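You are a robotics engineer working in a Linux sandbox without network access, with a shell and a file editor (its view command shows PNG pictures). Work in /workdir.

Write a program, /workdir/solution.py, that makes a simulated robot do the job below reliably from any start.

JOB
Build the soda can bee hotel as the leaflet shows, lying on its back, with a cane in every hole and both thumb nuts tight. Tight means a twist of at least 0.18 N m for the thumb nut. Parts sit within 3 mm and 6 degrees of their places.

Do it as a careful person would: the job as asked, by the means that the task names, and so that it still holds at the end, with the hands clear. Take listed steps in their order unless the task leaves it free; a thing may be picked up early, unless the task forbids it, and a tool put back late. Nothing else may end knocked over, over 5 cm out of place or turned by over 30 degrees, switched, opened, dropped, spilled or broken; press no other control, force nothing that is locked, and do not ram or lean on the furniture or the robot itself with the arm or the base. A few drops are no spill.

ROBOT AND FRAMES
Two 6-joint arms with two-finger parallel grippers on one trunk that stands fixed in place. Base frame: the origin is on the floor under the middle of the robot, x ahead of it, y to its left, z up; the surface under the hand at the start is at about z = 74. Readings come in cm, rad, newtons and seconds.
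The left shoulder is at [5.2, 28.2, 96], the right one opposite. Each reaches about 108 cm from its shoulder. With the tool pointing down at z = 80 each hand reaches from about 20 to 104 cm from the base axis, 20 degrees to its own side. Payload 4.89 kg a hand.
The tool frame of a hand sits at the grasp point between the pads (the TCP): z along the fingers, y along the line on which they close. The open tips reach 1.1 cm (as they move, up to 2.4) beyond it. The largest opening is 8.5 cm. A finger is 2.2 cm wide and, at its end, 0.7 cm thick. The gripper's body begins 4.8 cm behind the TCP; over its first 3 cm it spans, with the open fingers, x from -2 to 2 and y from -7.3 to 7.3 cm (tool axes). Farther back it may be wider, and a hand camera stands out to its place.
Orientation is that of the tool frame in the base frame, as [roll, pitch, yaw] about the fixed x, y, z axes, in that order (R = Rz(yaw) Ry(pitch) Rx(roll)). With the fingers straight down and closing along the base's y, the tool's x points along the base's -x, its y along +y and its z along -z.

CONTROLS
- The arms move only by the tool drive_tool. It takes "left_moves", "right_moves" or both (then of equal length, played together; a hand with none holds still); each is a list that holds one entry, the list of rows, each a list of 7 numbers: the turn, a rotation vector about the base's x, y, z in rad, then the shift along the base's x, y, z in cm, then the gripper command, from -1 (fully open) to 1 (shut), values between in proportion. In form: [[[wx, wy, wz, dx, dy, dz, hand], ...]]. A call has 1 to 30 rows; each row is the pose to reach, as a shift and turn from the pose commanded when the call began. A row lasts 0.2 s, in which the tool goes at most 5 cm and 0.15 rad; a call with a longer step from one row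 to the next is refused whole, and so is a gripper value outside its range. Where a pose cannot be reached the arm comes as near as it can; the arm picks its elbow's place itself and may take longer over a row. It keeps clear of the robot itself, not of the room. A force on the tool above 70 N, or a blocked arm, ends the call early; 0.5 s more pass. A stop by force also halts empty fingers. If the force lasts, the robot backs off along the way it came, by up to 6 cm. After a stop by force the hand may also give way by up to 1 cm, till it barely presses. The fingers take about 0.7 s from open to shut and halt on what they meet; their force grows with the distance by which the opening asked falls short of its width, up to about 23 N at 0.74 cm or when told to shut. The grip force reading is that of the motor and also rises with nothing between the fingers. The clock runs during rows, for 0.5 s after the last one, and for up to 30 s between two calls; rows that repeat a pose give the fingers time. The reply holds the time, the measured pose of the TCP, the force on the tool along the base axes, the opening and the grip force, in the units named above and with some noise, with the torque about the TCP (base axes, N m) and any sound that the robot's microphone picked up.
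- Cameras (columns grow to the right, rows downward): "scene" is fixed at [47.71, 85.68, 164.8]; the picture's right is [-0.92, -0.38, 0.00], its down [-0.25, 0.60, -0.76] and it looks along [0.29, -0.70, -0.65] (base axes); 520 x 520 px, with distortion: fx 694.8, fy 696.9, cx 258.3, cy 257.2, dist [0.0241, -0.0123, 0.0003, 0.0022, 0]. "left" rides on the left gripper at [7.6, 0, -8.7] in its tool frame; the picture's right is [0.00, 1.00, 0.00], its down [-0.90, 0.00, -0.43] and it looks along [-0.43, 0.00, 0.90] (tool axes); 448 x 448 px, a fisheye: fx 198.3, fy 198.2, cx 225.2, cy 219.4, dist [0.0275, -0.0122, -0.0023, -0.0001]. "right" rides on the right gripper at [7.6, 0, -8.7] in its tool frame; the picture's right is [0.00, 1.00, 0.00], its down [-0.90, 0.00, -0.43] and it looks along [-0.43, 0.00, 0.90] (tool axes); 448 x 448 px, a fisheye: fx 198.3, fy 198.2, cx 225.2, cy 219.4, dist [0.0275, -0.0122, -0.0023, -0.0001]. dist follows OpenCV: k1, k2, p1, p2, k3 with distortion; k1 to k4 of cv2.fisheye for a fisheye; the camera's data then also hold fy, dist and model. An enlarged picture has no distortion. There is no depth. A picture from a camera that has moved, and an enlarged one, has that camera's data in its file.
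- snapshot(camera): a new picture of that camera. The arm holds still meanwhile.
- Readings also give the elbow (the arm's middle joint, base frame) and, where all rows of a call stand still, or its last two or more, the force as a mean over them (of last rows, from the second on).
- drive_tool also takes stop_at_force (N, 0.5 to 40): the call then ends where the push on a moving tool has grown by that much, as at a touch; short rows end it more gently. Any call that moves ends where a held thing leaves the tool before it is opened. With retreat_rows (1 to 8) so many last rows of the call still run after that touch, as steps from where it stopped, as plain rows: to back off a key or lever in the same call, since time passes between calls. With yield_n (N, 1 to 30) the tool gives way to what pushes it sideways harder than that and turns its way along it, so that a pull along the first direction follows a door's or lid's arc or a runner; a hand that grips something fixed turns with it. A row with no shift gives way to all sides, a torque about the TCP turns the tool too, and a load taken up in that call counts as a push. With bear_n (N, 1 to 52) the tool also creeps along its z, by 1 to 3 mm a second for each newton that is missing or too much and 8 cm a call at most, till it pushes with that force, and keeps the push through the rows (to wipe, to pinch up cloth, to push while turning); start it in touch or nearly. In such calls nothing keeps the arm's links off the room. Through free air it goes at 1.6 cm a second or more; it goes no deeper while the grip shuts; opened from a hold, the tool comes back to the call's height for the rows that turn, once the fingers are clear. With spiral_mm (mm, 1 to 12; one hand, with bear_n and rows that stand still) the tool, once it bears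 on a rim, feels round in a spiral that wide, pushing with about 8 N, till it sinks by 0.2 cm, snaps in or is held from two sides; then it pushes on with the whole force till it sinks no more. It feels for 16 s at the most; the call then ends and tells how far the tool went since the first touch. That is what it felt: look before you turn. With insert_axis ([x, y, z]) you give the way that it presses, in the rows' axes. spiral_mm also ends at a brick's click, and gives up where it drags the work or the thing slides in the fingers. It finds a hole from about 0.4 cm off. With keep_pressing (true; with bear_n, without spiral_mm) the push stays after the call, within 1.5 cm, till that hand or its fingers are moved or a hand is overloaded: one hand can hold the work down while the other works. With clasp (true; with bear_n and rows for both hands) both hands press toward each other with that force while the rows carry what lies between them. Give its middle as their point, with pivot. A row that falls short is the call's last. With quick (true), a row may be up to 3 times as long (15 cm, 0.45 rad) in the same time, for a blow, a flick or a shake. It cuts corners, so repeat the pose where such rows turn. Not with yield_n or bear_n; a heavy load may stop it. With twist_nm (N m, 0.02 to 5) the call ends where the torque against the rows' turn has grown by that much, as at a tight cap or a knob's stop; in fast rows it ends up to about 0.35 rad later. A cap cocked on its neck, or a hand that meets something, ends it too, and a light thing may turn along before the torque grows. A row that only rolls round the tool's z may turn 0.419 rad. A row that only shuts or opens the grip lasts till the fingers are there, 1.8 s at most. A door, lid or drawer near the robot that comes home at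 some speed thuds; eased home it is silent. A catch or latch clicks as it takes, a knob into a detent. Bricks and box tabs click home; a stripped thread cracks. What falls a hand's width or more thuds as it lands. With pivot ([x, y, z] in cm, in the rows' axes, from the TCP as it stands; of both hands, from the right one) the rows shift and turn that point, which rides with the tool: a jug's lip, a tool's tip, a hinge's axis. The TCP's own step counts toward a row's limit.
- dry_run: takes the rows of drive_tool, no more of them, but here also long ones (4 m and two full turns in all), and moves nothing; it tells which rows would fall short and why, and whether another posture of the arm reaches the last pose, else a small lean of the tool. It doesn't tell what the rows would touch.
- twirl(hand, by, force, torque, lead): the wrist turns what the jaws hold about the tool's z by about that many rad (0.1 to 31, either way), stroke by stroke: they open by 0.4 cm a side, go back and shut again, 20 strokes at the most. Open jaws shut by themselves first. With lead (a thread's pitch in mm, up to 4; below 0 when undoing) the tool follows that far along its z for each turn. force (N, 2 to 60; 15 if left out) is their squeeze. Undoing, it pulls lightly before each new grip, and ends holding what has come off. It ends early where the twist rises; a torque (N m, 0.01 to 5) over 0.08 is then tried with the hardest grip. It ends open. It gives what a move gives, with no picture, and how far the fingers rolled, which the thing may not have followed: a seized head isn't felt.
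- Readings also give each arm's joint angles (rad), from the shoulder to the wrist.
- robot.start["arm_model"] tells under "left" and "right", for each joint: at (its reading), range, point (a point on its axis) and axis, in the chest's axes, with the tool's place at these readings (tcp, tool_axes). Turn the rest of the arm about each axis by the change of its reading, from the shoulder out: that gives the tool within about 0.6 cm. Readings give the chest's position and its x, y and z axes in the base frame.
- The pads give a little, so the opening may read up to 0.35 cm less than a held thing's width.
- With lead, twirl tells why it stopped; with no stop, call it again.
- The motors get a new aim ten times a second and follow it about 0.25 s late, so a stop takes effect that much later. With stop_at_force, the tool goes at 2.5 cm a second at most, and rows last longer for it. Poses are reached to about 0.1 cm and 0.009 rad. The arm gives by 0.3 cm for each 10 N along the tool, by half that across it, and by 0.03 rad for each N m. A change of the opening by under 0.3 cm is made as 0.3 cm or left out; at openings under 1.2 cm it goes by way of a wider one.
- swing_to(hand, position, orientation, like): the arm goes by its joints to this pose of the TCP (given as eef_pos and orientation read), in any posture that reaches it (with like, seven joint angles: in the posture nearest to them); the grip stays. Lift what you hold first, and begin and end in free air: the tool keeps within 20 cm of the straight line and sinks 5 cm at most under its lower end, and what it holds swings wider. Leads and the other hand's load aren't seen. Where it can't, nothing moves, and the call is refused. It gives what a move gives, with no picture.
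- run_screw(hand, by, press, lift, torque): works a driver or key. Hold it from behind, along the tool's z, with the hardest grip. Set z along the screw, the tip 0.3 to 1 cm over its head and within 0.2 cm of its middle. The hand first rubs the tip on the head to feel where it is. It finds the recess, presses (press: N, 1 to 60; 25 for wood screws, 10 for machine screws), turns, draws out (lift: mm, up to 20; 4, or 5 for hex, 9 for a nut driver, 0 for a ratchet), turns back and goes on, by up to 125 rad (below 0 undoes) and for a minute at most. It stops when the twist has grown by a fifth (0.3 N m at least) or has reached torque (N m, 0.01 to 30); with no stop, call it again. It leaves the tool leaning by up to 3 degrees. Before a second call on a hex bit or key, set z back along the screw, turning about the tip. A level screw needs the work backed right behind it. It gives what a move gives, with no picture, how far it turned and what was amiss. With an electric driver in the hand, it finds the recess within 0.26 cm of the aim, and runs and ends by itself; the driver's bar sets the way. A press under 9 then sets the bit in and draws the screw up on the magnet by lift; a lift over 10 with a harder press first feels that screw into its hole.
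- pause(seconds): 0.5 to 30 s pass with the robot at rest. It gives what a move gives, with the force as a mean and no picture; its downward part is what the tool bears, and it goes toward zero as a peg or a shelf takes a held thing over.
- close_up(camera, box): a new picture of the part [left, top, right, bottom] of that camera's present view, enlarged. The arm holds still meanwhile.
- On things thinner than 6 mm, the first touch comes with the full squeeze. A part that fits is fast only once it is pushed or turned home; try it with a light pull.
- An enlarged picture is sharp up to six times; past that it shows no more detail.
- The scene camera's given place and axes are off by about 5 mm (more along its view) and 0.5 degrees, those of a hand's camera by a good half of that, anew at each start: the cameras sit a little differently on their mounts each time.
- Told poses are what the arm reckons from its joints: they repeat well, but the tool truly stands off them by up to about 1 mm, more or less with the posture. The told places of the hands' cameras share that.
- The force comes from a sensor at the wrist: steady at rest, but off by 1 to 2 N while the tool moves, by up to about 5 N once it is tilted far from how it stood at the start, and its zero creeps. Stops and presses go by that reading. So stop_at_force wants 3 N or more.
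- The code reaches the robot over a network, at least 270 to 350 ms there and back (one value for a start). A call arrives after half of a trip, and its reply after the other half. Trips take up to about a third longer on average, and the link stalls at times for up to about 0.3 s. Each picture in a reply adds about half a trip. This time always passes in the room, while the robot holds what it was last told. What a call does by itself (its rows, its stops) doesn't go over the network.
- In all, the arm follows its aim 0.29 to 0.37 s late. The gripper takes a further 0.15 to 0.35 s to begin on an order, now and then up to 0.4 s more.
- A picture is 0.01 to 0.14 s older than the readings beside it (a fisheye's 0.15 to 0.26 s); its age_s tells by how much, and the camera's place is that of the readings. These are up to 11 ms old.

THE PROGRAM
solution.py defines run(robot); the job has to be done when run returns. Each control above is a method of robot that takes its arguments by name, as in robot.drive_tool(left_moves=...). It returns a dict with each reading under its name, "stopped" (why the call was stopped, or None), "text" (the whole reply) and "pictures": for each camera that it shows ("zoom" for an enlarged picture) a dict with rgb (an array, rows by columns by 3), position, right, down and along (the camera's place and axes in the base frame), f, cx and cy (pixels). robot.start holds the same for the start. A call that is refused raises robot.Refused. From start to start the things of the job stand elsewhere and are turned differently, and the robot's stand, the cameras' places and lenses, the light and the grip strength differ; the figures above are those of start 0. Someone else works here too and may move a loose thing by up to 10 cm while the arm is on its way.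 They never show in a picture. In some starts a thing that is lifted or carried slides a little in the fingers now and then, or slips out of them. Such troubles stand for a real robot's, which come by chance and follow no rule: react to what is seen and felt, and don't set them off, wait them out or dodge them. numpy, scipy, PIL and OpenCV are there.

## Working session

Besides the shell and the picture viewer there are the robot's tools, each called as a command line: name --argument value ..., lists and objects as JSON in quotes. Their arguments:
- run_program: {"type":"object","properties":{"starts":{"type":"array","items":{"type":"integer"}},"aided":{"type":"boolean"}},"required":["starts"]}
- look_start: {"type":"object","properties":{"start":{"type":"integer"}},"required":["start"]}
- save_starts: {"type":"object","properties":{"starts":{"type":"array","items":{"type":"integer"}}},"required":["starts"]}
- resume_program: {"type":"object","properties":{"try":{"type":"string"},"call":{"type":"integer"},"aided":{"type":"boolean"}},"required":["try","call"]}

Start 0 reads:
time: 0.0
left_eef_pos: [64.59, 25.0, 101.71]
left_orientation: [-3.142, 0.0, -3.142]
left_wrist_force: [0.0, 0.0, 0.0]
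left_moment: [0.0, 0.0, 0.0]
left_finger_gap: 8.51
left_finger_force: 0.2
left_joint angles: [0.061, 0.283, 0.0, 1.569, 1.852, 1.571, 0.061]
left_elbow: [17.78, 40.59, 136.8]
right_eef_pos: [62.94, -29.52, 107.42]
right_orientation: [3.142, 0.0, 3.14]
right_wrist_force: [0.0, 0.0, 0.0]
right_moment: [0.0, 0.0, 0.0]
right_finger_gap: 8.51
right_finger_force: 0.1
right_joint angles: [-0.016, 0.188, 0.0, 1.539, 1.728, 1.571, -0.016]
right_elbow: [14.0, -41.41, 137.7]
chest position: [0.02, -0.01, 95.99]
chest axes: [[1.0, 0.0, 0.0], [0.0, 1.0, 0.0], [0.0, 0.0, 1.0]]
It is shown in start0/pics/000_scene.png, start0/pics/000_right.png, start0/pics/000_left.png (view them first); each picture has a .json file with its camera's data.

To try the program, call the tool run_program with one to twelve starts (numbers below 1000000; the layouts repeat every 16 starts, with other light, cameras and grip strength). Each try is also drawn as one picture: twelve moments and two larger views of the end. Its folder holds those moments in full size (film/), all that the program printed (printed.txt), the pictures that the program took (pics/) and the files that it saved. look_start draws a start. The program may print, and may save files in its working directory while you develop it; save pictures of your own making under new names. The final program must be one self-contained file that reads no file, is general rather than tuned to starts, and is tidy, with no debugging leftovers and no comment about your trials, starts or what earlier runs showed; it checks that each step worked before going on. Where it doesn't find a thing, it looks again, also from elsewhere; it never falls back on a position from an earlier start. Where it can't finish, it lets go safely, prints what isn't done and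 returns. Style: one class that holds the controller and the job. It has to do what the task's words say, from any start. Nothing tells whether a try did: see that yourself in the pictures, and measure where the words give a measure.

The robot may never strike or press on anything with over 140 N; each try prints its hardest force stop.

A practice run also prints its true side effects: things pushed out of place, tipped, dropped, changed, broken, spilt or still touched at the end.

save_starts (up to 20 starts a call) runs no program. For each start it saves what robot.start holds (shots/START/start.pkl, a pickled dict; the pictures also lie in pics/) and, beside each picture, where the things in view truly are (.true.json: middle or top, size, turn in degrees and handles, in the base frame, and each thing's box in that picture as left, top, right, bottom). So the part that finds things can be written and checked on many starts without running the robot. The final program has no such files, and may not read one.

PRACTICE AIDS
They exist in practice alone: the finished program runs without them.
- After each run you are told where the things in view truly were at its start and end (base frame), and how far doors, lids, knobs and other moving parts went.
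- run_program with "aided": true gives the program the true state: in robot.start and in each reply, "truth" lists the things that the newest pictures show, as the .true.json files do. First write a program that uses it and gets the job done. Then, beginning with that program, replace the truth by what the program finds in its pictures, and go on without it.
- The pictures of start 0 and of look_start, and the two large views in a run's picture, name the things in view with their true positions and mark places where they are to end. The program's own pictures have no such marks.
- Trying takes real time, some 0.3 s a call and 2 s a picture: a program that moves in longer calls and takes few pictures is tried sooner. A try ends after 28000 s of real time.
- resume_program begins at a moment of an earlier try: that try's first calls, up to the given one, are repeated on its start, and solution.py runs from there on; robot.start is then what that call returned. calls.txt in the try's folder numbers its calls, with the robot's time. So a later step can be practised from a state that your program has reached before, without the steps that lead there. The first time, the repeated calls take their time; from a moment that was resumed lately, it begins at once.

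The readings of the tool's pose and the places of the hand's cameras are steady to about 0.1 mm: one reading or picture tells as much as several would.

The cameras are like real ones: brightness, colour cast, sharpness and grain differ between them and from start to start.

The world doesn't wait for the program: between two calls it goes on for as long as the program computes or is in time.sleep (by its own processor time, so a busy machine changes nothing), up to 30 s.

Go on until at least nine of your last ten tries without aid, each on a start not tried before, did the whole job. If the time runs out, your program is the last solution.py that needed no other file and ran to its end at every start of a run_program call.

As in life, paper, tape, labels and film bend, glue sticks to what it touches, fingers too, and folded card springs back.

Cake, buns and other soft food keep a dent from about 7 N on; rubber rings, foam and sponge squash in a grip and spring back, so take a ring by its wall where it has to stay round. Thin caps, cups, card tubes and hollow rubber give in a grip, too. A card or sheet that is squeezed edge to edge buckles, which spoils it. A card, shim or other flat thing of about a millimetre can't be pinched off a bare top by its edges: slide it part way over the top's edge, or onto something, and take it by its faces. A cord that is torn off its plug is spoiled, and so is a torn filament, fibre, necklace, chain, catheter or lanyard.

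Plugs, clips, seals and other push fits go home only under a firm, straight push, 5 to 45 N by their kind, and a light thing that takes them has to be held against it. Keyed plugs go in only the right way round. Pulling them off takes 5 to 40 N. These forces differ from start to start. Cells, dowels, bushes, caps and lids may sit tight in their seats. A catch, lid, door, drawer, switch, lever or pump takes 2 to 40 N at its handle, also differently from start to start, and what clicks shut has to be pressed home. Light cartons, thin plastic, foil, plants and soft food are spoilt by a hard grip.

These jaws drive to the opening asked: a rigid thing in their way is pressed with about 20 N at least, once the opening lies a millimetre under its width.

```bash
cd /workdir; ls -laR . | head -50; cat start0/pics/*.json; nproc; free -g; python3 -c "import cv2, scipy, numpy; print(cv2.__version__, scipy.__version__, numpy.__version__)"
```

```text
.:
total 16
drwxr-xr-x  4 agent agent 4096 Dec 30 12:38 .
drwxr-xr-x 22 root  root  4096 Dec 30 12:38 ..
drwxr-xr-x  2 agent agent 4096 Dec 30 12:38 pics
drwxr-xr-x  3 agent agent 4096 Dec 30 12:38 start0

./pics:
total 8
drwxr-xr-x 2 agent agent 4096 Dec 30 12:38 .
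drwxr-xr-x 4 agent agent 4096 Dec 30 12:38 ..

./start0:
total 12
drwxr-xr-x 3 agent agent 4096 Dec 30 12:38 .
drwxr-xr-x 4 agent agent 4096 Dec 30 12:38 ..
drwxr-xr-x 2 agent agent 4096 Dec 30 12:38 pics

./start0/pics:
total 1036
drwxr-xr-x 2 agent agent   4096 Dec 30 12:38 .
drwxr-xr-x 3 agent agent   4096 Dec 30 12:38 ..
-rw-r--r-- 1 agent agent    272 Jan  1  1970 000_left.json
-rw-r--r-- 1 agent agent 280978 Jan  1  1970 000_left.png
-rw-r--r-- 1 agent agent    273 Jan  1  1970 000_right.json
-rw-r--r-- 1 agent agent 300144 Jan  1  1970 000_right.png
-rw-r--r-- 1 agent agent    274 Jan  1  1970 000_scene.json
-rw-r--r-- 1 agent agent 450740 Jan  1  1970 000_scene.png
{"position": [56.93, 24.95, 110.45], "right": [-0.0004, 1.0, -0.0001], "down": [0.9033, 0.0005, 0.4291], "along": [0.4291, 0.0001, -0.9033], "f": 198.3, "cx": 225.2, "cy": 219.4, "fy": 198.2, "dist": [0.0275, -0.0122, -0.0023, -0.0001], "model": "fisheye", "age_s": 0.203}{"position": [55.25, -29.49, 116.06], "right": [0.0011, 1.0, 0.0004], "down": [0.9027, -0.0011, 0.4301], "along": [0.4301, -0.0002, -0.9027], "f": 198.3, "cx": 225.2, "cy": 219.4, "fy": 198.2, "dist": [0.0275, -0.0122, -0.0023, -0.0001], "model": "fisheye", "age_s": 0.226}{"position": [47.71, 85.68, 164.8], "right": [-0.9243, -0.3817, 0.0], "down": [-0.2498, 0.6049, -0.7561], "along": [0.2886, -0.6989, -0.6544], "f": 694.8, "cx": 258.3, "cy": 257.2, "fy": 696.9, "dist": [0.0241, -0.0123, 0.0003, 0.0022, 0], "model": "radial", "age_s": 0.075}2
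               total        used        free      shared  buff/cache   available
Mem:               3           0           3           0           0           3
Swap:              0           0           0
4.12.0 1.16.1 2.3.5
```

View /workdir/start0/pics/000_scene.png

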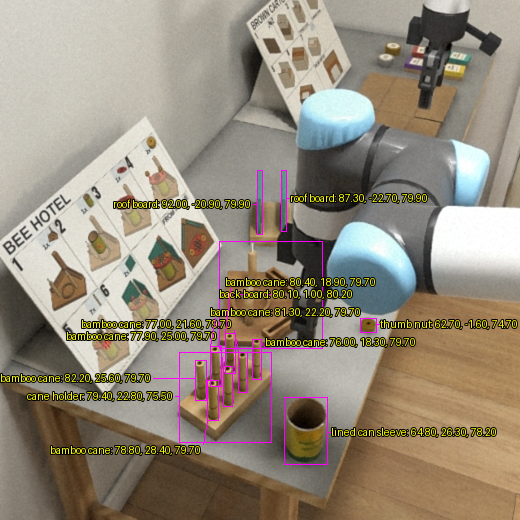

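View /workdir/start0/pics/000_right.png

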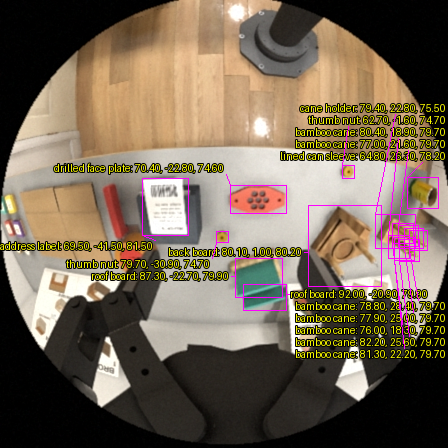

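View /workdir/start0/pics/000_left.png

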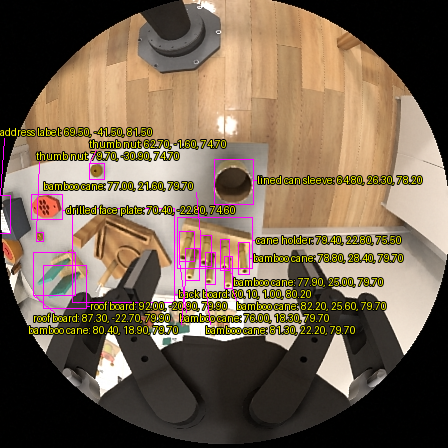

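save_starts --starts '[0,1,2,3,4,5,6,7,8,9,10,11,12,13,14,15]'

```text
shots/0: start.pkl, pics/000_scene.true.json, pics/000_right.true.json, pics/000_left.true.json
shots/1: start.pkl, pics/000_scene.true.json, pics/000_right.true.json, pics/000_left.true.json
shots/2: start.pkl, pics/000_scene.true.json, pics/000_right.true.json, pics/000_left.true.json
shots/3: start.pkl, pics/000_scene.true.json, pics/000_right.true.json, pics/000_left.true.json
shots/4: start.pkl, pics/000_scene.true.json, pics/000_right.true.json, pics/000_left.true.json
shots/5: start.pkl, pics/000_scene.true.json, pics/000_right.true.json, pics/000_left.true.json
shots/6: start.pkl, pics/000_scene.true.json, pics/000_right.true.json, pics/000_left.true.json
shots/7: start.pkl, pics/000_scene.true.json, pics/000_right.true.json, pics/000_left.true.json
shots/8: start.pkl, pics/000_scene.true.json, pics/000_right.true.json, pics/000_left.true.json
shots/9: start.pkl, pics/000_scene.true.json, pics/000_right.true.json, pics/000_left.true.json
shots/10: start.pkl, pics/000_scene.true.json, pics/000_right.true.json, pics/000_left.true.json
shots/11: start.pkl, pics/000_scene.true.json, pics/000_right.true.json, pics/000_left.true.json
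shots/12: start.pkl, pics/000_scene.true.json, pics/000_right.true.json, pics/000_left.true.json
shots/13: start.pkl, pics/000_scene.true.json, pics/000_right.true.json, pics/000_left.true.json
shots/14: start.pkl, pics/000_scene.true.json, pics/000_right.true.json, pics/000_left.true.json
shots/15: start.pkl, pics/000_scene.true.json, pics/000_right.true.json, pics/000_left.true.json
```

```bash
cd /workdir; ls shots/0 shots/0/pics; cat shots/0/pics/000_scene.true.json; echo; cat shots/0/pics/000_right.true.json; echo; python3 -c "
import pickle
s=pickle.load(open('shots/0/start.pkl','rb'))
for k,v in s.items():
    if k=='pictures':
        for c,p in v.items(): print(c,{a:(b.shape if hasattr(b,'shape') else b) for a,b in p.items()})
    else: print(k,v)
"
```

```text
shots/0:
pics
start.pkl

shots/0/pics:
000_left.json
000_left.png
000_left.true.json
000_right.json
000_right.png
000_right.true.json
000_scene.json
000_scene.png
000_scene.true.json
{"time_s": 0.0, "things": [{"name": "back board", "centre": [80.1, 1.0, 80.2], "size": [18.2, 18.0, 12.3], "yaw": 110.0, "tilt": 0, "foot_top_z": [74.0, 86.3], "box": [219, 241, 322, 348]}, {"name": "lined can sleeve", "centre": [64.8, 26.3, 78.2], "size": [5.8, 5.8, 8.5], "yaw": 141.0, "tilt": 0, "foot_top_z": [74.0, 82.5], "box": [284, 397, 327, 464]}, {"name": "drilled face plate", "centre": [70.4, -22.8, 74.6], "size": [12.2, 6.0, 1.2], "yaw": -89.0, "tilt": 0, "foot_top_z": [74.0, 75.2]}, {"name": "roof board", "centre": [87.3, -22.7, 79.9], "size": [10.0, 0.8, 10.8], "yaw": -69.0, "tilt": 0, "foot_top_z": [74.5, 85.3], "box": [281, 170, 286, 231]}, {"name": "roof board", "centre": [92.0, -20.9, 79.9], "size": [10.0, 0.8, 10.8], "yaw": -69.0, "tilt": 0, "foot_top_z": [74.5, 85.3], "box": [257, 170, 262, 234]}, {"name":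 "bamboo cane", "centre": [78.8, 28.4, 79.7], "size": [1.3, 1.3, 10.4], "yaw": -105.0, "tilt": 0, "foot_top_z": [74.5, 84.9], "box": [207, 380, 218, 420]}, {"name": "bamboo cane", "centre": [77.9, 25.0, 79.7], "size": [1.3, 1.3, 10.4], "yaw": -105.0, "tilt": 0, "foot_top_z": [74.5, 84.9], "box": [223, 366, 232, 406]}, {"name": "bamboo cane", "centre": [77.0, 21.6, 79.7], "size": [1.3, 1.3, 10.4], "yaw": -105.0, "tilt": 0, "foot_top_z": [74.5, 84.9], "box": [238, 352, 247, 392]}, {"name": "bamboo cane", "centre": [76.0, 18.3, 79.7], "size": [1.3, 1.3, 10.4], "yaw": -105.0, "tilt": 0, "foot_top_z": [74.5, 84.9], "box": [252, 339, 261, 379]}, {"name": "bamboo cane", "centre": [82.2, 25.6, 79.7], "size": [1.3, 1.3, 10.4], "yaw": -105.0, "tilt": 0, "foot_top_z": [74.5, 84.9], "box": [195, 360, 206, 400]}, {"name": "bamboo cane", "centre": [81.3, 22.2, 79.7], "size": [1.3, 1.3, 10.4], "yaw": -105.0, "tilt": 0, "foot_top_z": [74.5, 84.9], "box": [210, 346, 221, 386]}, {"name": "bamboo cane", "centre": [80.4, 18.9, 79.7], "size": [1.3, 1.3, 10.4], "yaw": -105.0, "tilt": 0, "foot_top_z": [74.5, 84.9], "box": [225, 333, 235, 373]}, {"name": "thumb nut", "centre": [79.7, -30.9, 74.7], "size": [2.8, 2.8, 1.4], "yaw": -84.0, "tilt": 0, "foot_top_z": [74.0, 75.4]}, {"name": "thumb nut", "centre": [62.7, -1.6, 74.7], "size": [2.8, 2.8, 1.4], "yaw": 56.0, "tilt": 0, "foot_top_z": [74.0, 75.4], "box": [360, 318, 376, 332]}, {"name": "address label", "centre": [69.5, -41.5, 81.5], "size": [7.6, 11.4, 0.0], "yaw": -90.0, "tilt": 0, "foot_top_z": [81.4, 81.6]}, {"name": "cane holder", "centre": [79.4, 22.8, 75.5], "size": [14.0, 7.6, 3.0], "yaw": -105.0, "tilt": 0, "foot_top_z": [74.0, 77.0], "box": [179, 352, 271, 442]}]}
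{"time_s": 0.0, "things": [{"name": "back board", "centre": [80.1, 1.0, 80.2], "size": [18.2, 18.0, 12.3], "yaw": 110.0, "tilt": 0, "foot_top_z": [74.0, 86.3], "box": [308, 205, 381, 286]}, {"name": "lined can sleeve", "centre": [64.8, 26.3, 78.2], "size": [5.8, 5.8, 8.5], "yaw": 141.0, "tilt": 0, "foot_top_z": [74.0, 82.5], "box": [407, 177, 438, 208]}, {"name": "drilled face plate", "centre": [70.4, -22.8, 74.6], "size": [12.2, 6.0, 1.2], "yaw": -89.0, "tilt": 0, "foot_top_z": [74.0, 75.2], "box": [230, 185, 286, 213]}, {"name": "roof board", "centre": [87.3, -22.7, 79.9], "size": [10.0, 0.8, 10.8], "yaw": -69.0, "tilt": 0, "foot_top_z": [74.5, 85.3], "box": [235, 258, 282, 297]}, {"name": "roof board", "centre": [92.0, -20.9, 79.9], "size": [10.0, 0.8, 10.8], "yaw": -69.0, "tilt": 0, "foot_top_z": [74.5, 85.3], "box": [243, 284, 286, 310]}, {"name": "bamboo cane", "centre": [78.8, 28.4, 79.7], "size": [1.3, 1.3, 10.4], "yaw": -105.0, "tilt": 0, "foot_top_z": [74.5, 84.9], "box": [409, 230, 427, 250]}, {"name": "bamboo cane", "centre": [77.9, 25.0, 79.7], "size": [1.3, 1.3, 10.4], "yaw": -105.0, "tilt": 0, "foot_top_z": [74.5, 84.9], "box": [404, 228, 423, 248]}, {"name": "bamboo cane", "centre": [77.0, 21.6, 79.7], "size": [1.3, 1.3, 10.4], "yaw": -105.0, "tilt": 0, "foot_top_z": [74.5, 84.9], "box": [398, 225, 418, 246]}, {"name": "bamboo cane", "centre": [76.0, 18.3, 79.7], "size": [1.3, 1.3, 10.4], "yaw": -105.0, "tilt": 0, "foot_top_z": [74.5, 84.9], "box": [392, 223, 413, 243]}, {"name": "bamboo cane", "centre": [82.2, 25.6, 79.7], "size": [1.3, 1.3, 10.4], "yaw": -105.0, "tilt": 0, "foot_top_z": [74.5, 84.9], "box": [399, 239, 419, 261]}, {"name": "bamboo cane", "centre": [81.3, 22.2, 79.7], "size": [1.3, 1.3, 10.4], "yaw": -105.0, "tilt": 0, "foot_top_z": [74.5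, 84.9], "box": [394, 237, 414, 260]}, {"name": "bamboo cane", "centre": [80.4, 18.9, 79.7], "size": [1.3, 1.3, 10.4], "yaw": -105.0, "tilt": 0, "foot_top_z": [74.5, 84.9], "box": [388, 235, 409, 258]}, {"name": "thumb nut", "centre": [79.7, -30.9, 74.7], "size": [2.8, 2.8, 1.4], "yaw": -84.0, "tilt": 0, "foot_top_z": [74.0, 75.4], "box": [216, 231, 228, 242]}, {"name": "thumb nut", "centre": [62.7, -1.6, 74.7], "size": [2.8, 2.8, 1.4], "yaw": 56.0, "tilt": 0, "foot_top_z": [74.0, 75.4], "box": [342, 165, 354, 178]}, {"name": "address label", "centre": [69.5, -41.5, 81.5], "size": [7.6, 11.4, 0.0], "yaw": -90.0, "tilt": 0, "foot_top_z": [81.4, 81.6], "box": [142, 178, 188, 235]}, {"name": "cane holder", "centre": [79.4, 22.8, 75.5], "size": [14.0, 7.6, 3.0], "yaw": -105.0, "tilt": 0, "foot_top_z": [74.0, 77.0], "box": [375, 214, 415, 248]}]}
stopped None
text time: 0.0
left_eef_pos: [64.59, 25.0, 101.71]
left_orientation: [-3.142, 0.0, -3.142]
left_wrist_force: [0.0, 0.0, 0.0]
left_moment: [0.0, 0.0, 0.0]
left_finger_gap: 8.51
left_finger_force: 0.2
left_joint angles: [0.061, 0.283, 0.0, 1.569, 1.852, 1.571, 0.061]
left_elbow: [17.78, 40.59, 136.8]
right_eef_pos: [62.94, -29.52, 107.42]
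right_orientation: [3.142, 0.0, 3.14]
right_wrist_force: [0.0, 0.0, 0.0]
right_moment: [0.0, 0.0, 0.0]
right_finger_gap: 8.51
right_finger_force: 0.1
right_joint angles: [-0.016, 0.188, 0.0, 1.539, 1.728, 1.571, -0.016]
right_elbow: [14.0, -41.41, 137.7]
chest position: [0.02, -0.01, 95.99]
chest axes: [[1.0, 0.0, 0.0], [0.0, 1.0, 0.0], [0.0, 0.0, 1.0]]
time 0.0
left_eef_pos [64.59, 25.0, 101.71]
left_orientation [-3.142, 0.0, -3.142]
left_wrist_force [0.0, 0.0, 0.0]
left_moment [0.0, 0.0, 0.0]
left_finger_gap 8.51
left_finger_force 0.2
left_joint angles [0.061, 0.283, 0.0, 1.569, 1.852, 1.571, 0.061]
left_elbow [17.78, 40.59, 136.8]
right_eef_pos [62.94, -29.52, 107.42]
right_orientation [3.142, 0.0, 3.14]
right_wrist_force [0.0, 0.0, 0.0]
right_moment [0.0, 0.0, 0.0]
right_finger_gap 8.51
right_finger_force 0.1
right_joint angles [-0.016, 0.188, 0.0, 1.539, 1.728, 1.571, -0.016]
right_elbow [14.0, -41.41, 137.7]
chest position [0.02, -0.01, 95.99]
chest axes [[1.0, 0.0, 0.0], [0.0, 1.0, 0.0], [0.0, 0.0, 1.0]]
scene {'position': (3,), 'right': (3,), 'down': (3,), 'along': (3,), 'f': 694.8, 'cx': 258.3, 'cy': 257.2, 'fy': 696.9, 'dist': (5,), 'model': 'radial', 'age_s': 0.075, 'rgb': (520, 520, 3)}
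right {'position': (3,), 'right': (3,), 'down': (3,), 'along': (3,), 'f': 198.3, 'cx': 225.2, 'cy': 219.4, 'fy': 198.2, 'dist': (4,), 'model': 'fisheye', 'age_s': 0.226, 'rgb': (448, 448, 3)}
left {'position': (3,), 'right': (3,), 'down': (3,), 'along': (3,), 'f': 198.3, 'cx': 225.2, 'cy': 219.4, 'fy': 198.2, 'dist': (4,), 'model': 'fisheye', 'age_s': 0.203, 'rgb': (448, 448, 3)}
arm_model {'left': {'at': [0.06109, 0.28362, 0.0, 1.56888, 1.85179, 1.57045, 0.06161], 'range': [[-2.96706, 2.96706], [-1.65806, 1.95477], [0.0, 0.0], [0.03491, 2.86234], [-1.15192, 4.76475], [-2.96706, 2.96706], [-3.05433, 3.05433]], 'point': [[6.0, 42.0, 0.0], [5.16, 28.23, 0.0], [5.16, 28.23, 0.0], [17.83, 40.58, 40.8], [55.41, 38.28, 29.91], [54.64, 25.6, 29.91], [64.61, 24.99, 19.9]], 'axis': [[0.0, 0.0, -1.0], [0.061, 0.9981, 0.0], [0.0, 0.0, 0.0], [0.061, 0.9981, 0.0], [-0.061, -0.9981, 0.0], [0.9981, -0.061, -0.0007], [0.0007, 0.0003, 1.0]], 'slides': [False, False, False, False, False, False, False], 'tcp': [64.6, 24.99, 5.7], 'tool_axes': [[-1.0, -0.0005, 0.0007], [-0.0005, 1.0, -0.0003], [-0.0007, -0.0003, -1.0]]}, 'right': {'at': [-0.01623, 0.18937, 0.0, 1.53851, 1.72823, 1.57062, -0.01501], 'range': [[-2.96706, 2.96706], [-1.65806, 1.95477], [0.0, 0.0], [0.03491, 2.86234], [-1.15192, 4.76475], [-2.96706, 2.96706], [-3.05433, 3.05433]], 'point': [[6.0, -42.0, 0.0], [6.22, -28.2, 0.0], [6.22, -28.2, 0.0], [14.01, -41.43, 41.74], [52.72, -42.06, 35.61], [52.93, -29.36, 35.61], [62.93, -29.52, 25.61]], 'axis': [[0.0, 0.0, 1.0], [0.0162, 0.9999, 0.0], [0.0, 0.0, 0.0], [0.0162, 0.9999, 0.0], [-0.0162, -0.9999, 0.0], [-0.9999, 0.0162, -0.0003], [0.0003, 0.0002, -1.0]], 'slides': [False, False, False, False, False, False, False], 'tcp': [62.93, -29.52, 11.41], 'tool_axes': [[-1.0, 0.0012, -0.0003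], [0.0012, 1.0, 0.0002], [0.0003, 0.0002, -1.0]]}}
```

```bash
cd /workdir; python3 - <<'E'
import json,glob
for s in range(16):
    th={}
    seen=[]
    for c in ['scene','right','left']:
        for t in json.load(open(f'shots/{s}/pics/000_{c}.true.json'))['things']:
            k=(t['name'],tuple(t['centre']))
            if k not in th: th[k]=t
    print('---',s)
    canes=[t for t in th.values() if t['name']=='bamboo cane']
    for t in th.values():
        if t['name']!='bamboo cane': print('  ',t['name'],t['centre'],t['size'],t['yaw'],t['foot_top_z'])
    print('   canes',len(canes),canes[0]['size'] if canes else None)
E
```

```text
--- 0
   back board [80.1, 1.0, 80.2] [18.2, 18.0, 12.3] 110.0 [74.0, 86.3]
   lined can sleeve [64.8, 26.3, 78.2] [5.8, 5.8, 8.5] 141.0 [74.0, 82.5]
   drilled face plate [70.4, -22.8, 74.6] [12.2, 6.0, 1.2] -89.0 [74.0, 75.2]
   roof board [87.3, -22.7, 79.9] [10.0, 0.8, 10.8] -69.0 [74.5, 85.3]
   roof board [92.0, -20.9, 79.9] [10.0, 0.8, 10.8] -69.0 [74.5, 85.3]
   thumb nut [79.7, -30.9, 74.7] [2.8, 2.8, 1.4] -84.0 [74.0, 75.4]
   thumb nut [62.7, -1.6, 74.7] [2.8, 2.8, 1.4] 56.0 [74.0, 75.4]
   address label [69.5, -41.5, 81.5] [7.6, 11.4, 0.0] -90.0 [81.4, 81.6]
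   cane holder [79.4, 22.8, 75.5] [14.0, 7.6, 3.0] -105.0 [74.0, 77.0]
   canes 7 [1.3, 1.3, 10.4]
--- 1
   back board [89.7, -2.8, 80.2] [18.2, 18.0, 12.3] -94.0 [74.0, 86.3]
   lined can sleeve [71.5, -0.7, 78.2] [5.8, 5.8, 8.5] -75.0 [74.0, 82.5]
   drilled face plate [73.4, -14.2, 74.6] [12.2, 6.0, 1.2] 79.0 [74.0, 75.2]
   roof board [87.7, -26.4, 79.9] [10.0, 0.8, 10.8] -77.0 [74.5, 85.3]
   roof board [92.5, -25.2, 79.9] [10.0, 0.8, 10.8] -77.0 [74.5, 85.3]
   thumb nut [68.8, -26.7, 74.7] [2.8, 2.8, 1.4] 85.0 [74.0, 75.4]
   thumb nut [77.1, -27.3, 74.7] [2.8, 2.8, 1.4] -156.0 [74.0, 75.4]
   cane holder [81.4, 16.8, 75.5] [14.0, 7.6, 3.0] -72.0 [74.0, 77.0]
   address label [74.5, -46.5, 81.5] [7.6, 11.4, 0.0] -90.0 [81.4, 81.6]
   canes 7 [1.3, 1.3, 10.4]
--- 2
   back board [83.0, 1.8, 80.2] [18.2, 18.0, 12.3] 3.0 [74.0, 86.3]
   lined can sleeve [70.2, 22.7, 78.2] [5.8, 5.8, 8.5] 162.0 [74.0, 82.5]
   drilled face plate [64.2, 6.5, 74.6] [12.2, 6.0, 1.2] 100.0 [74.0, 75.2]
   roof board [83.5, -16.0, 79.9] [10.0, 0.8, 10.8] -93.0 [74.5, 85.3]
   roof board [88.5, -16.3, 79.9] [10.0, 0.8, 10.8] -93.0 [74.5, 85.3]
   thumb nut [66.5, -15.6, 74.7] [2.8, 2.8, 1.4] 60.0 [74.0, 75.4]
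   thumb nut [75.0, -16.8, 74.7] [2.8, 2.8, 1.4] 69.0 [74.0, 75.4]
   address label [69.5, -41.5, 81.5] [7.6, 11.4, 0.0] -90.0 [81.4, 81.6]
   label feeder [72.1, -41.5, 77.7] [12.0, 11.8, 7.5] -90.0 [74.0, 81.5]
   canes 7 [1.3, 1.3, 10.4]
--- 3
   back board [83.1, 1.7, 80.2] [18.2, 18.0, 12.3] -79.0 [74.0, 86.3]
   lined can sleeve [68.3, 26.2, 78.2] [5.8, 5.8, 8.5] 101.0 [74.0, 82.5]
   drilled face plate [77.5, -18.2, 74.6] [12.2, 6.0, 1.2] -86.0 [74.0, 75.2]
   roof board [87.4, -22.3, 79.9] [10.0, 0.8, 10.8] -105.0 [74.5, 85.3]
   roof board [92.3, -23.5, 79.9] [10.0, 0.8, 10.8] -105.0 [74.5, 85.3]
   thumb nut [70.4, -13.5, 74.7] [2.8, 2.8, 1.4] -23.0 [74.0, 75.4]
   thumb nut [79.9, -30.9, 74.7] [2.8, 2.8, 1.4] -28.0 [74.0, 75.4]
   address label [74.5, -41.5, 81.5] [7.6, 11.4, 0.0] -90.0 [81.4, 81.6]
   label feeder [77.1, -41.5, 77.7] [12.0, 11.8, 7.5] -90.0 [74.0, 81.5]
   canes 7 [1.3, 1.3, 10.4]
--- 4
   back board [84.9, -5.1, 80.2] [18.2, 18.0, 12.3] -89.0 [74.0, 86.3]
   lined can sleeve [70.7, 15.7, 78.2] [5.8, 5.8, 8.5] -9.0 [74.0, 82.5]
   drilled face plate [73.0, -22.3, 74.6] [12.2, 6.0, 1.2] 137.0 [74.0, 75.2]
   roof board [84.5, -25.7, 79.9] [10.0, 0.8, 10.8] -95.0 [74.5, 85.3]
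   roof board [89.5, -26.1, 79.9] [10.0, 0.8, 10.8] -95.0 [74.5, 85.3]
   thumb nut [67.3, 0.9, 74.7] [2.8, 2.8, 1.4] 101.0 [74.0, 75.4]
   thumb nut [62.8, -30.3, 74.7] [2.8, 2.8, 1.4] -75.0 [74.0, 75.4]
   address label [69.5, -46.5, 81.5] [7.6, 11.4, 0.0] -90.0 [81.4, 81.6]
   cane holder [81.5, 16.1, 75.5] [14.0, 7.6, 3.0] -88.0 [74.0, 77.0]
   canes 7 [1.3, 1.3, 10.4]
--- 5
   back board [84.6, -3.9, 80.2] [18.2, 18.0, 12.3] -96.0 [74.0, 86.3]
   lined can sleeve [70.7, 12.3, 78.2] [5.8, 5.8, 8.5] -60.0 [74.0, 82.5]
   drilled face plate [68.7, -27.3, 74.6] [12.2, 6.0, 1.2] -24.0 [74.0, 75.2]
   roof board [82.1, -25.4, 79.9] [10.0, 0.8, 10.8] -77.0 [74.5, 85.3]
   roof board [86.9, -24.2, 79.9] [10.0, 0.8, 10.8] -77.0 [74.5, 85.3]
   thumb nut [64.2, -11.9, 74.7] [2.8, 2.8, 1.4] 145.0 [74.0, 75.4]
   thumb nut [63.3, -4.2, 74.7] [2.8, 2.8, 1.4] -25.0 [74.0, 75.4]
   address label [69.5, -46.5, 81.5] [7.6, 11.4, 0.0] -90.0 [81.4, 81.6]
   cane holder [86.6, 18.2, 75.5] [14.0, 7.6, 3.0] -79.0 [74.0, 77.0]
   canes 7 [1.3, 1.3, 10.4]
--- 6
   back board [84.5, -0.1, 80.2] [18.2, 18.0, 12.3] -93.0 [74.0, 86.3]
   lined can sleeve [72.2, 19.0, 78.2] [5.8, 5.8, 8.5] 143.0 [74.0, 82.5]
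   drilled face plate [76.7, -18.1, 74.6] [12.2, 6.0, 1.2] -99.0 [74.0, 75.2]
   roof board [88.1, -23.4, 79.9] [10.0, 0.8, 10.8] -81.0 [74.5, 85.3]
   roof board [93.1, -22.7, 79.9] [10.0, 0.8, 10.8] -81.0 [74.5, 85.3]
   thumb nut [74.0, -29.1, 74.7] [2.8, 2.8, 1.4] -57.0 [74.0, 75.4]
   thumb nut [68.2, -6.6, 74.7] [2.8, 2.8, 1.4] 11.0 [74.0, 75.4]
   address label [74.5, -41.5, 81.5] [7.6, 11.4, 0.0] -90.0 [81.4, 81.6]
   label feeder [77.1, -41.5, 77.7] [12.0, 11.8, 7.5] -90.0 [74.0, 81.5]
   canes 7 [1.3, 1.3, 10.4]
--- 7
   back board [84.1, 1.3, 80.2] [18.2, 18.0, 12.3] -93.0 [74.0, 86.3]
   lined can sleeve [67.0, 10.2, 78.2] [5.8, 5.8, 8.5] -103.0 [74.0, 82.5]
   drilled face plate [73.4, -16.7, 74.6] [12.2, 6.0, 1.2] -85.0 [74.0, 75.2]
   roof board [83.2, -20.4, 79.9] [10.0, 0.8, 10.8] -70.0 [74.5, 85.3]
   roof board [87.9, -18.6, 79.9] [10.0, 0.8, 10.8] -70.0 [74.5, 85.3]
   thumb nut [64.9, -26.5, 74.7] [2.8, 2.8, 1.4] -98.0 [74.0, 75.4]
   thumb nut [67.2, 0.0, 74.7] [2.8, 2.8, 1.4] -158.0 [74.0, 75.4]
   address label [69.5, -41.5, 81.5] [7.6, 11.4, 0.0] -90.0 [81.4, 81.6]
   label feeder [72.1, -41.5, 77.7] [12.0, 11.8, 7.5] -90.0 [74.0, 81.5]
   canes 7 [1.3, 1.3, 10.4]
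--- 8
   back board [85.4, -2.8, 80.2] [18.2, 18.0, 12.3] -89.0 [74.0, 86.3]
   lined can sleeve [71.2, -7.1, 78.2] [5.8, 5.8, 8.5] -94.0 [74.0, 82.5]
   drilled face plate [71.5, -20.9, 74.6] [12.2, 6.0, 1.2] 38.0 [74.0, 75.2]
   roof board [84.5, -25.6, 79.9] [10.0, 0.8, 10.8] -107.0 [74.5, 85.3]
   roof board [89.3, -27.0, 79.9] [10.0, 0.8, 10.8] -107.0 [74.5, 85.3]
   thumb nut [61.7, -15.2, 74.7] [2.8, 2.8, 1.4] -90.0 [74.0, 75.4]
   thumb nut [79.6, -36.6, 74.7] [2.8, 2.8, 1.4] 163.0 [74.0, 75.4]
   address label [69.5, -46.5, 81.5] [7.6, 11.4, 0.0] -90.0 [81.4, 81.6]
   label feeder [72.1, -46.5, 77.7] [12.0, 11.8, 7.5] -90.0 [74.0, 81.5]
   canes 7 [1.3, 1.3, 10.4]
--- 9
   back board [73.3, -2.0, 80.2] [18.2, 18.0, 12.3] 26.0 [74.0, 86.3]
   lined can sleeve [63.0, -16.6, 78.2] [5.8, 5.8, 8.5] -26.0 [74.0, 82.5]
   drilled face plate [88.4, -27.8, 74.6] [12.2, 6.0, 1.2] 120.0 [74.0, 75.2]
   roof board [92.6, -18.7, 79.9] [10.0, 0.8, 10.8] -32.0 [74.5, 85.3]
   roof board [95.3, -14.5, 79.9] [10.0, 0.8, 10.8] -32.0 [74.5, 85.3]
   thumb nut [75.5, -21.3, 74.7] [2.8, 2.8, 1.4] -124.0 [74.0, 75.4]
   thumb nut [80.8, -32.9, 74.7] [2.8, 2.8, 1.4] 141.0 [74.0, 75.4]
   cane holder [63.2, 17.3, 75.5] [14.0, 7.6, 3.0] -43.0 [74.0, 77.0]
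   canes 7 [1.3, 1.3, 10.4]
--- 10
   back board [76.3, -3.5, 80.2] [18.2, 18.0, 12.3] -177.0 [74.0, 86.3]
   lined can sleeve [65.6, 17.9, 78.2] [5.8, 5.8, 8.5] -111.0 [74.0, 82.5]
   drilled face plate [69.7, -22.7, 74.6] [12.2, 6.0, 1.2] -162.0 [74.0, 75.2]
   roof board [86.3, -25.7, 79.9] [10.0, 0.8, 10.8] -80.0 [74.5, 85.3]
   roof board [91.2, -24.8, 79.9] [10.0, 0.8, 10.8] -80.0 [74.5, 85.3]
   thumb nut [62.8, -9.1, 74.7] [2.8, 2.8, 1.4] 116.0 [74.0, 75.4]
   thumb nut [69.5, -33.8, 74.7] [2.8, 2.8, 1.4] -11.0 [74.0, 75.4]
   cane holder [77.2, 17.3, 75.5] [14.0, 7.6, 3.0] -65.0 [74.0, 77.0]
   address label [69.5, -46.5, 81.5] [7.6, 11.4, 0.0] -90.0 [81.4, 81.6]
   canes 7 [1.3, 1.3, 10.4]
--- 11
   back board [84.6, 8.8, 80.2] [18.2, 18.0, 12.3] -87.0 [74.0, 86.3]
   lined can sleeve [67.4, 10.6, 78.2] [5.8, 5.8, 8.5] 41.0 [74.0, 82.5]
   drilled face plate [73.8, -14.7, 74.6] [12.2, 6.0, 1.2] 23.0 [74.0, 75.2]
   roof board [86.2, -13.4, 79.9] [10.0, 0.8, 10.8] -82.0 [74.5, 85.3]
   roof board [91.2, -12.7, 79.9] [10.0, 0.8, 10.8] -82.0 [74.5, 85.3]
   thumb nut [68.0, -26.3, 74.7] [2.8, 2.8, 1.4] -98.0 [74.0, 75.4]
   thumb nut [66.0, -1.2, 74.7] [2.8, 2.8, 1.4] -94.0 [74.0, 75.4]
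   address label [69.5, -36.5, 81.5] [7.6, 11.4, 0.0] -90.0 [81.4, 81.6]
   label feeder [72.1, -36.5, 77.7] [12.0, 11.8, 7.5] -90.0 [74.0, 81.5]
   canes 7 [1.3, 1.3, 10.4]
--- 12
   back board [84.1, 4.6, 80.2] [18.2, 18.0, 12.3] -89.0 [74.0, 86.3]
   lined can sleeve [67.3, 18.9, 78.2] [5.8, 5.8, 8.5] 95.0 [74.0, 82.5]
   drilled face plate [70.6, -26.9, 74.6] [12.2, 6.0, 1.2] 9.0 [74.0, 75.2]
   roof board [78.8, -12.4, 79.9] [10.0, 0.8, 10.8] -127.0 [74.5, 85.3]
   roof board [82.8, -15.4, 79.9] [10.0, 0.8, 10.8] -127.0 [74.5, 85.3]
   thumb nut [63.2, -8.5, 74.7] [2.8, 2.8, 1.4] -62.0 [74.0, 75.4]
   thumb nut [68.3, 2.0, 74.7] [2.8, 2.8, 1.4] -73.0 [74.0, 75.4]
   cane holder [81.3, 23.2, 75.5] [14.0, 7.6, 3.0] -77.0 [74.0, 77.0]
   address label [69.5, -41.5, 81.5] [7.6, 11.4, 0.0] -90.0 [81.4, 81.6]
   canes 7 [1.3, 1.3, 10.4]
--- 13
   back board [79.9, -3.9, 80.2] [18.2, 18.0, 12.3] -13.0 [74.0, 86.3]
   lined can sleeve [71.0, 23.1, 78.2] [5.8, 5.8, 8.5] 68.0 [74.0, 82.5]
   drilled face plate [76.1, -24.8, 74.6] [12.2, 6.0, 1.2] -84.0 [74.0, 75.2]
   roof board [83.7, -26.8, 79.9] [10.0, 0.8, 10.8] -92.0 [74.5, 85.3]
   roof board [88.7, -26.9, 79.9] [10.0, 0.8, 10.8] -92.0 [74.5, 85.3]
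   thumb nut [66.0, -27.6, 74.7] [2.8, 2.8, 1.4] 158.0 [74.0, 75.4]
   thumb nut [63.1, -1.6, 74.7] [2.8, 2.8, 1.4] 72.0 [74.0, 75.4]
   address label [69.5, -46.5, 81.5] [7.6, 11.4, 0.0] -90.0 [81.4, 81.6]
   cane holder [82.7, 18.7, 75.5] [14.0, 7.6, 3.0] -96.0 [74.0, 77.0]
   canes 7 [1.3, 1.3, 10.4]
--- 14
   back board [81.0, 1.9, 80.2] [18.2, 18.0, 12.3] -93.0 [74.0, 86.3]
   lined can sleeve [65.3, 2.8, 78.2] [5.8, 5.8, 8.5] 114.0 [74.0, 82.5]
   drilled face plate [73.3, -19.6, 74.6] [12.2, 6.0, 1.2] -83.0 [74.0, 75.2]
   roof board [82.4, -17.1, 79.9] [10.0, 0.8, 10.8] -88.0 [74.5, 85.3]
   roof board [87.4, -17.0, 79.9] [10.0, 0.8, 10.8] -88.0 [74.5, 85.3]
   thumb nut [65.2, -12.2, 74.7] [2.8, 2.8, 1.4] -169.0 [74.0, 75.4]
   thumb nut [67.1, -5.1, 74.7] [2.8, 2.8, 1.4] 53.0 [74.0, 75.4]
   cane holder [74.8, 22.6, 75.5] [14.0, 7.6, 3.0] -114.0 [74.0, 77.0]
   address label [69.5, -41.5, 81.5] [7.6, 11.4, 0.0] -90.0 [81.4, 81.6]
   canes 7 [1.3, 1.3, 10.4]
--- 15
   back board [81.5, 1.2, 80.2] [18.2, 18.0, 12.3] 77.0 [74.0, 86.3]
   lined can sleeve [76.2, 22.5, 78.2] [5.8, 5.8, 8.5] -169.0 [74.0, 82.5]
   drilled face plate [65.6, -18.2, 74.6] [12.2, 6.0, 1.2] 88.0 [74.0, 75.2]
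   roof board [84.8, -19.5, 79.9] [10.0, 0.8, 10.8] -73.0 [74.5, 85.3]
   roof board [89.6, -18.0, 79.9] [10.0, 0.8, 10.8] -73.0 [74.5, 85.3]
   thumb nut [71.9, -30.0, 74.7] [2.8, 2.8, 1.4] 38.0 [74.0, 75.4]
   thumb nut [67.4, -5.7, 74.7] [2.8, 2.8, 1.4] -11.0 [74.0, 75.4]
   address label [69.5, -41.5, 81.5] [7.6, 11.4, 0.0] -90.0 [81.4, 81.6]
   label feeder [72.1, -41.5, 77.7] [12.0, 11.8, 7.5] -90.0 [74.0, 81.5]
   canes 7 [1.3, 1.3, 10.4]
```

```bash
cd /workdir; python3 - <<'E'
from PIL import Image
im=Image.new('RGB',(520*4,520*2))
for i,s in enumerate(range(8)):
    im.paste(Image.open(f'shots/{s}/pics/000_scene.png'),(520*(i%4),520*(i//4)))
im.save('/tmp/m1.png')
im=Image.new('RGB',(520*4,520*2))
for i,s in enumerate(range(8,16)):
    im.paste(Image.open(f'shots/{s}/pics/000_scene.png'),(520*(i%4),520*(i//4)))
im.save('/tmp/m2.png')
E
```

```text
(no output)
```

View /tmp/m1.png

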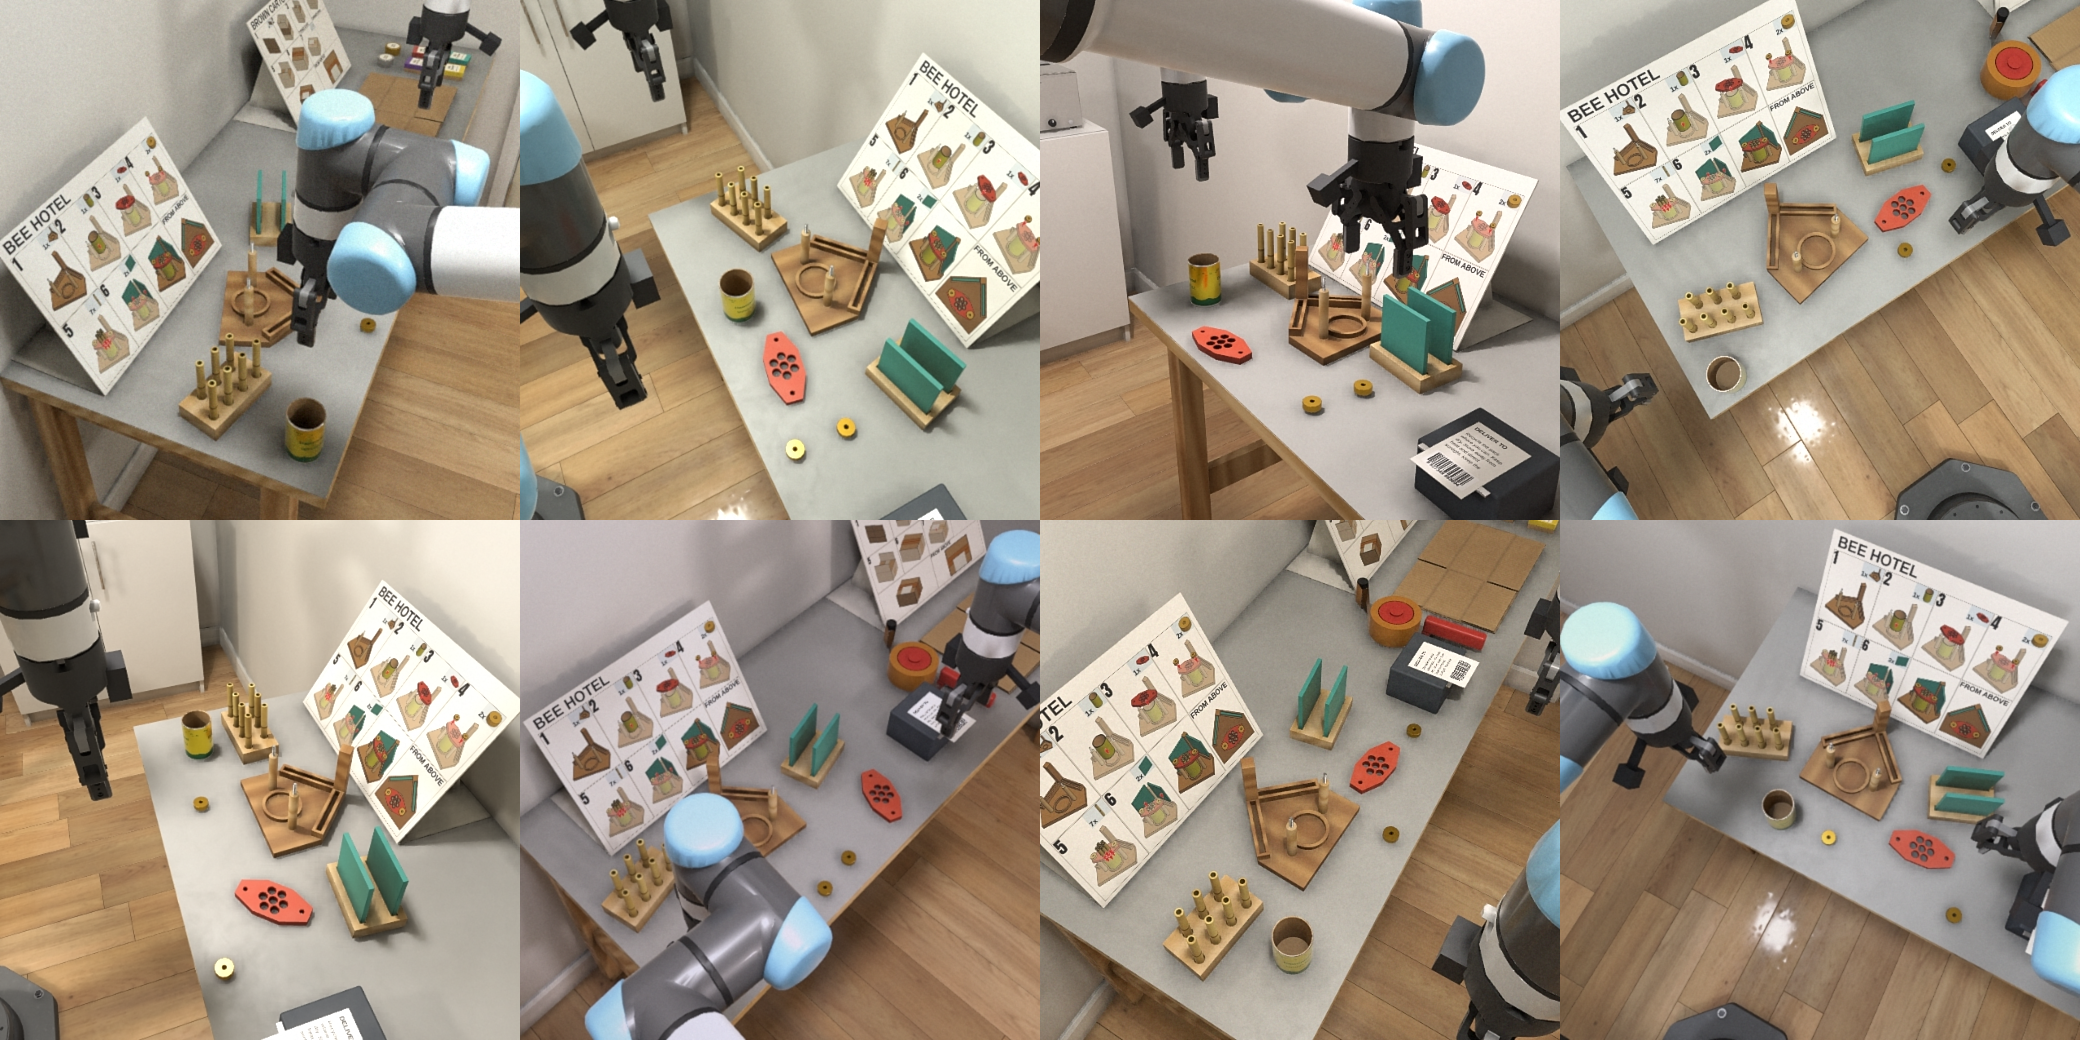

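View /tmp/m2.png

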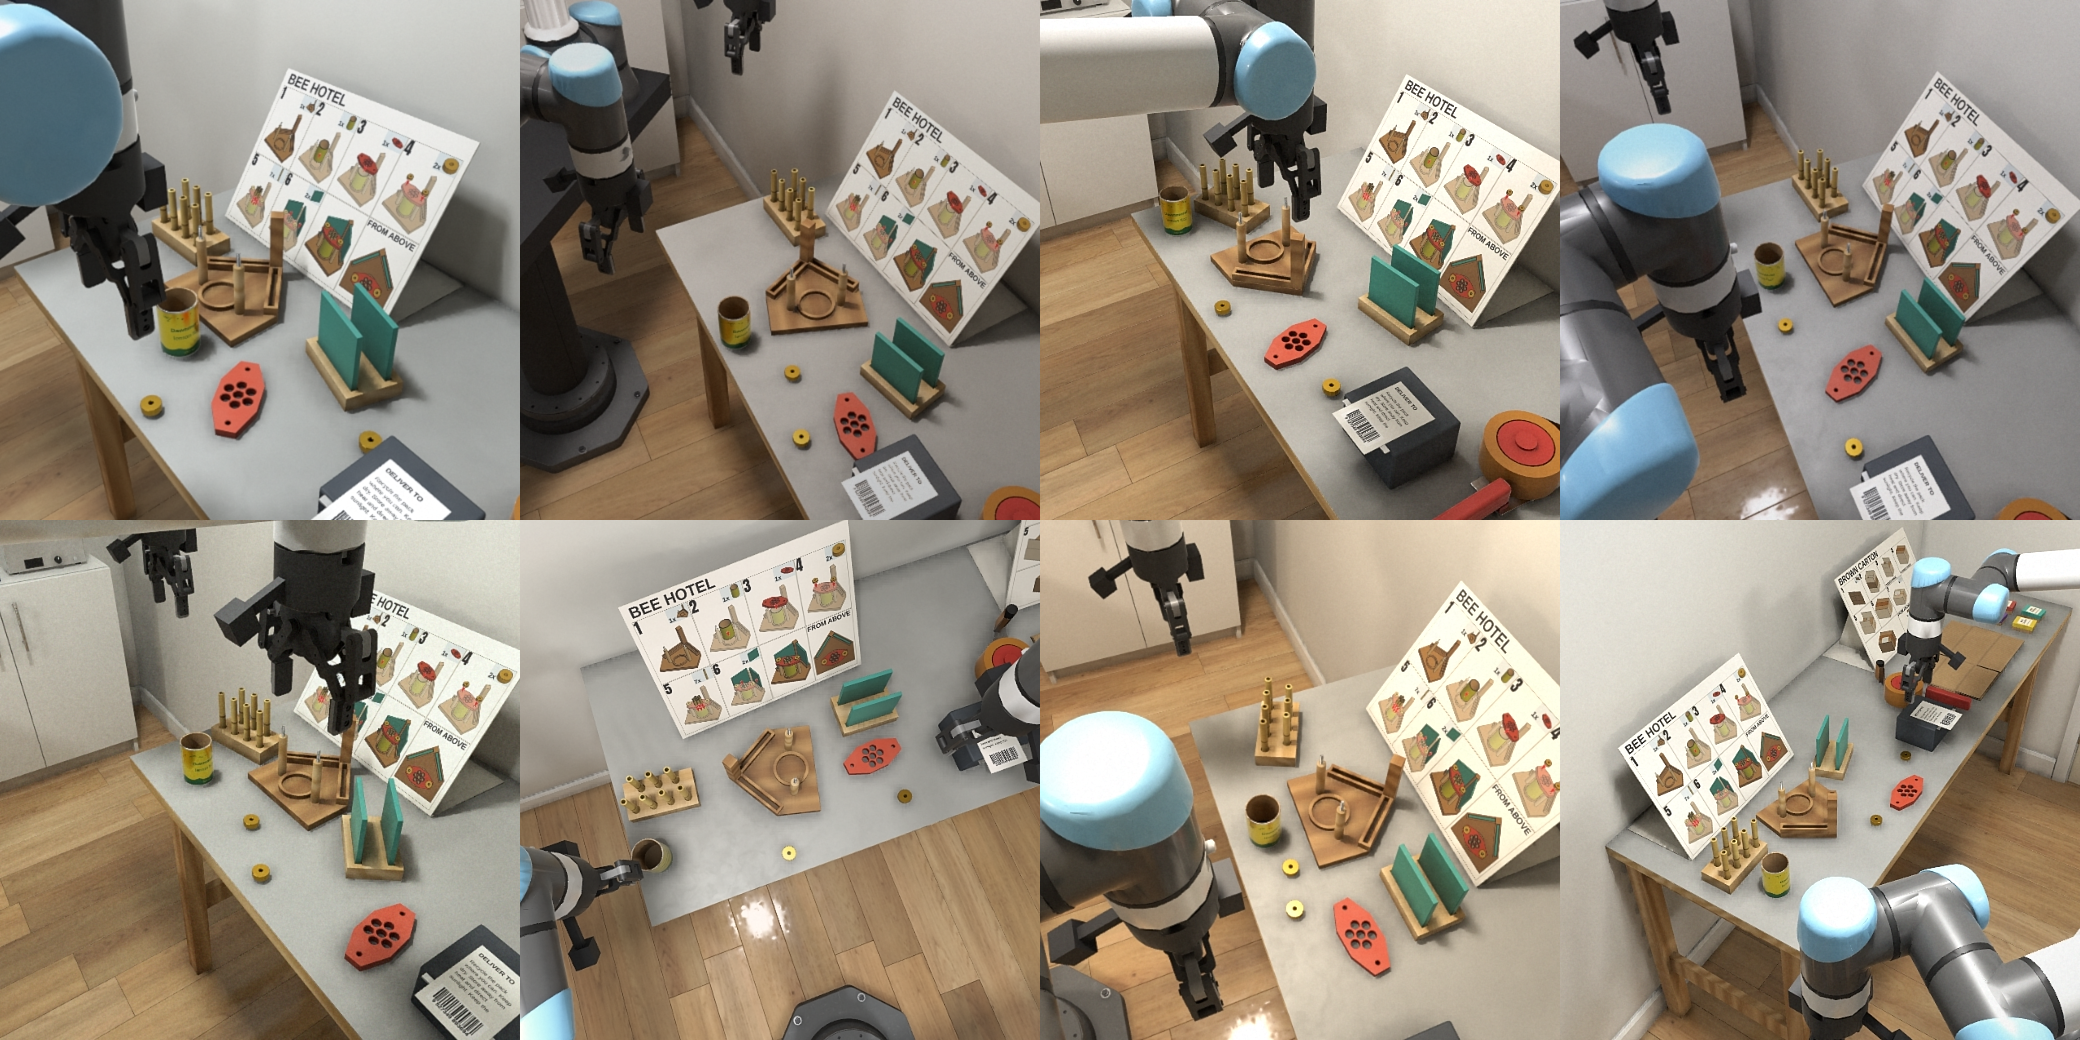

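```bash
cd /workdir; cat > solution.py <<'E'
import numpy as np
def run(robot):
    for box in ([0,0,280,250],[0,90,100,190],[60,60,160,160],[120,30,220,130],[180,0,280,100],[20,150,120,250],[80,130,180,230],[130,100,230,200],[180,80,280,180],[180,170,320,310],[300,170,380,250]):
        r=robot.close_up(camera='scene',box=box)
        p=r['pictures']['zoom']
        print({a:(b.shape if a=='rgb' else b) for a,b in p.items()})
    print(r['text'])
    print(r.keys())
E
```

```text
(no output)
```

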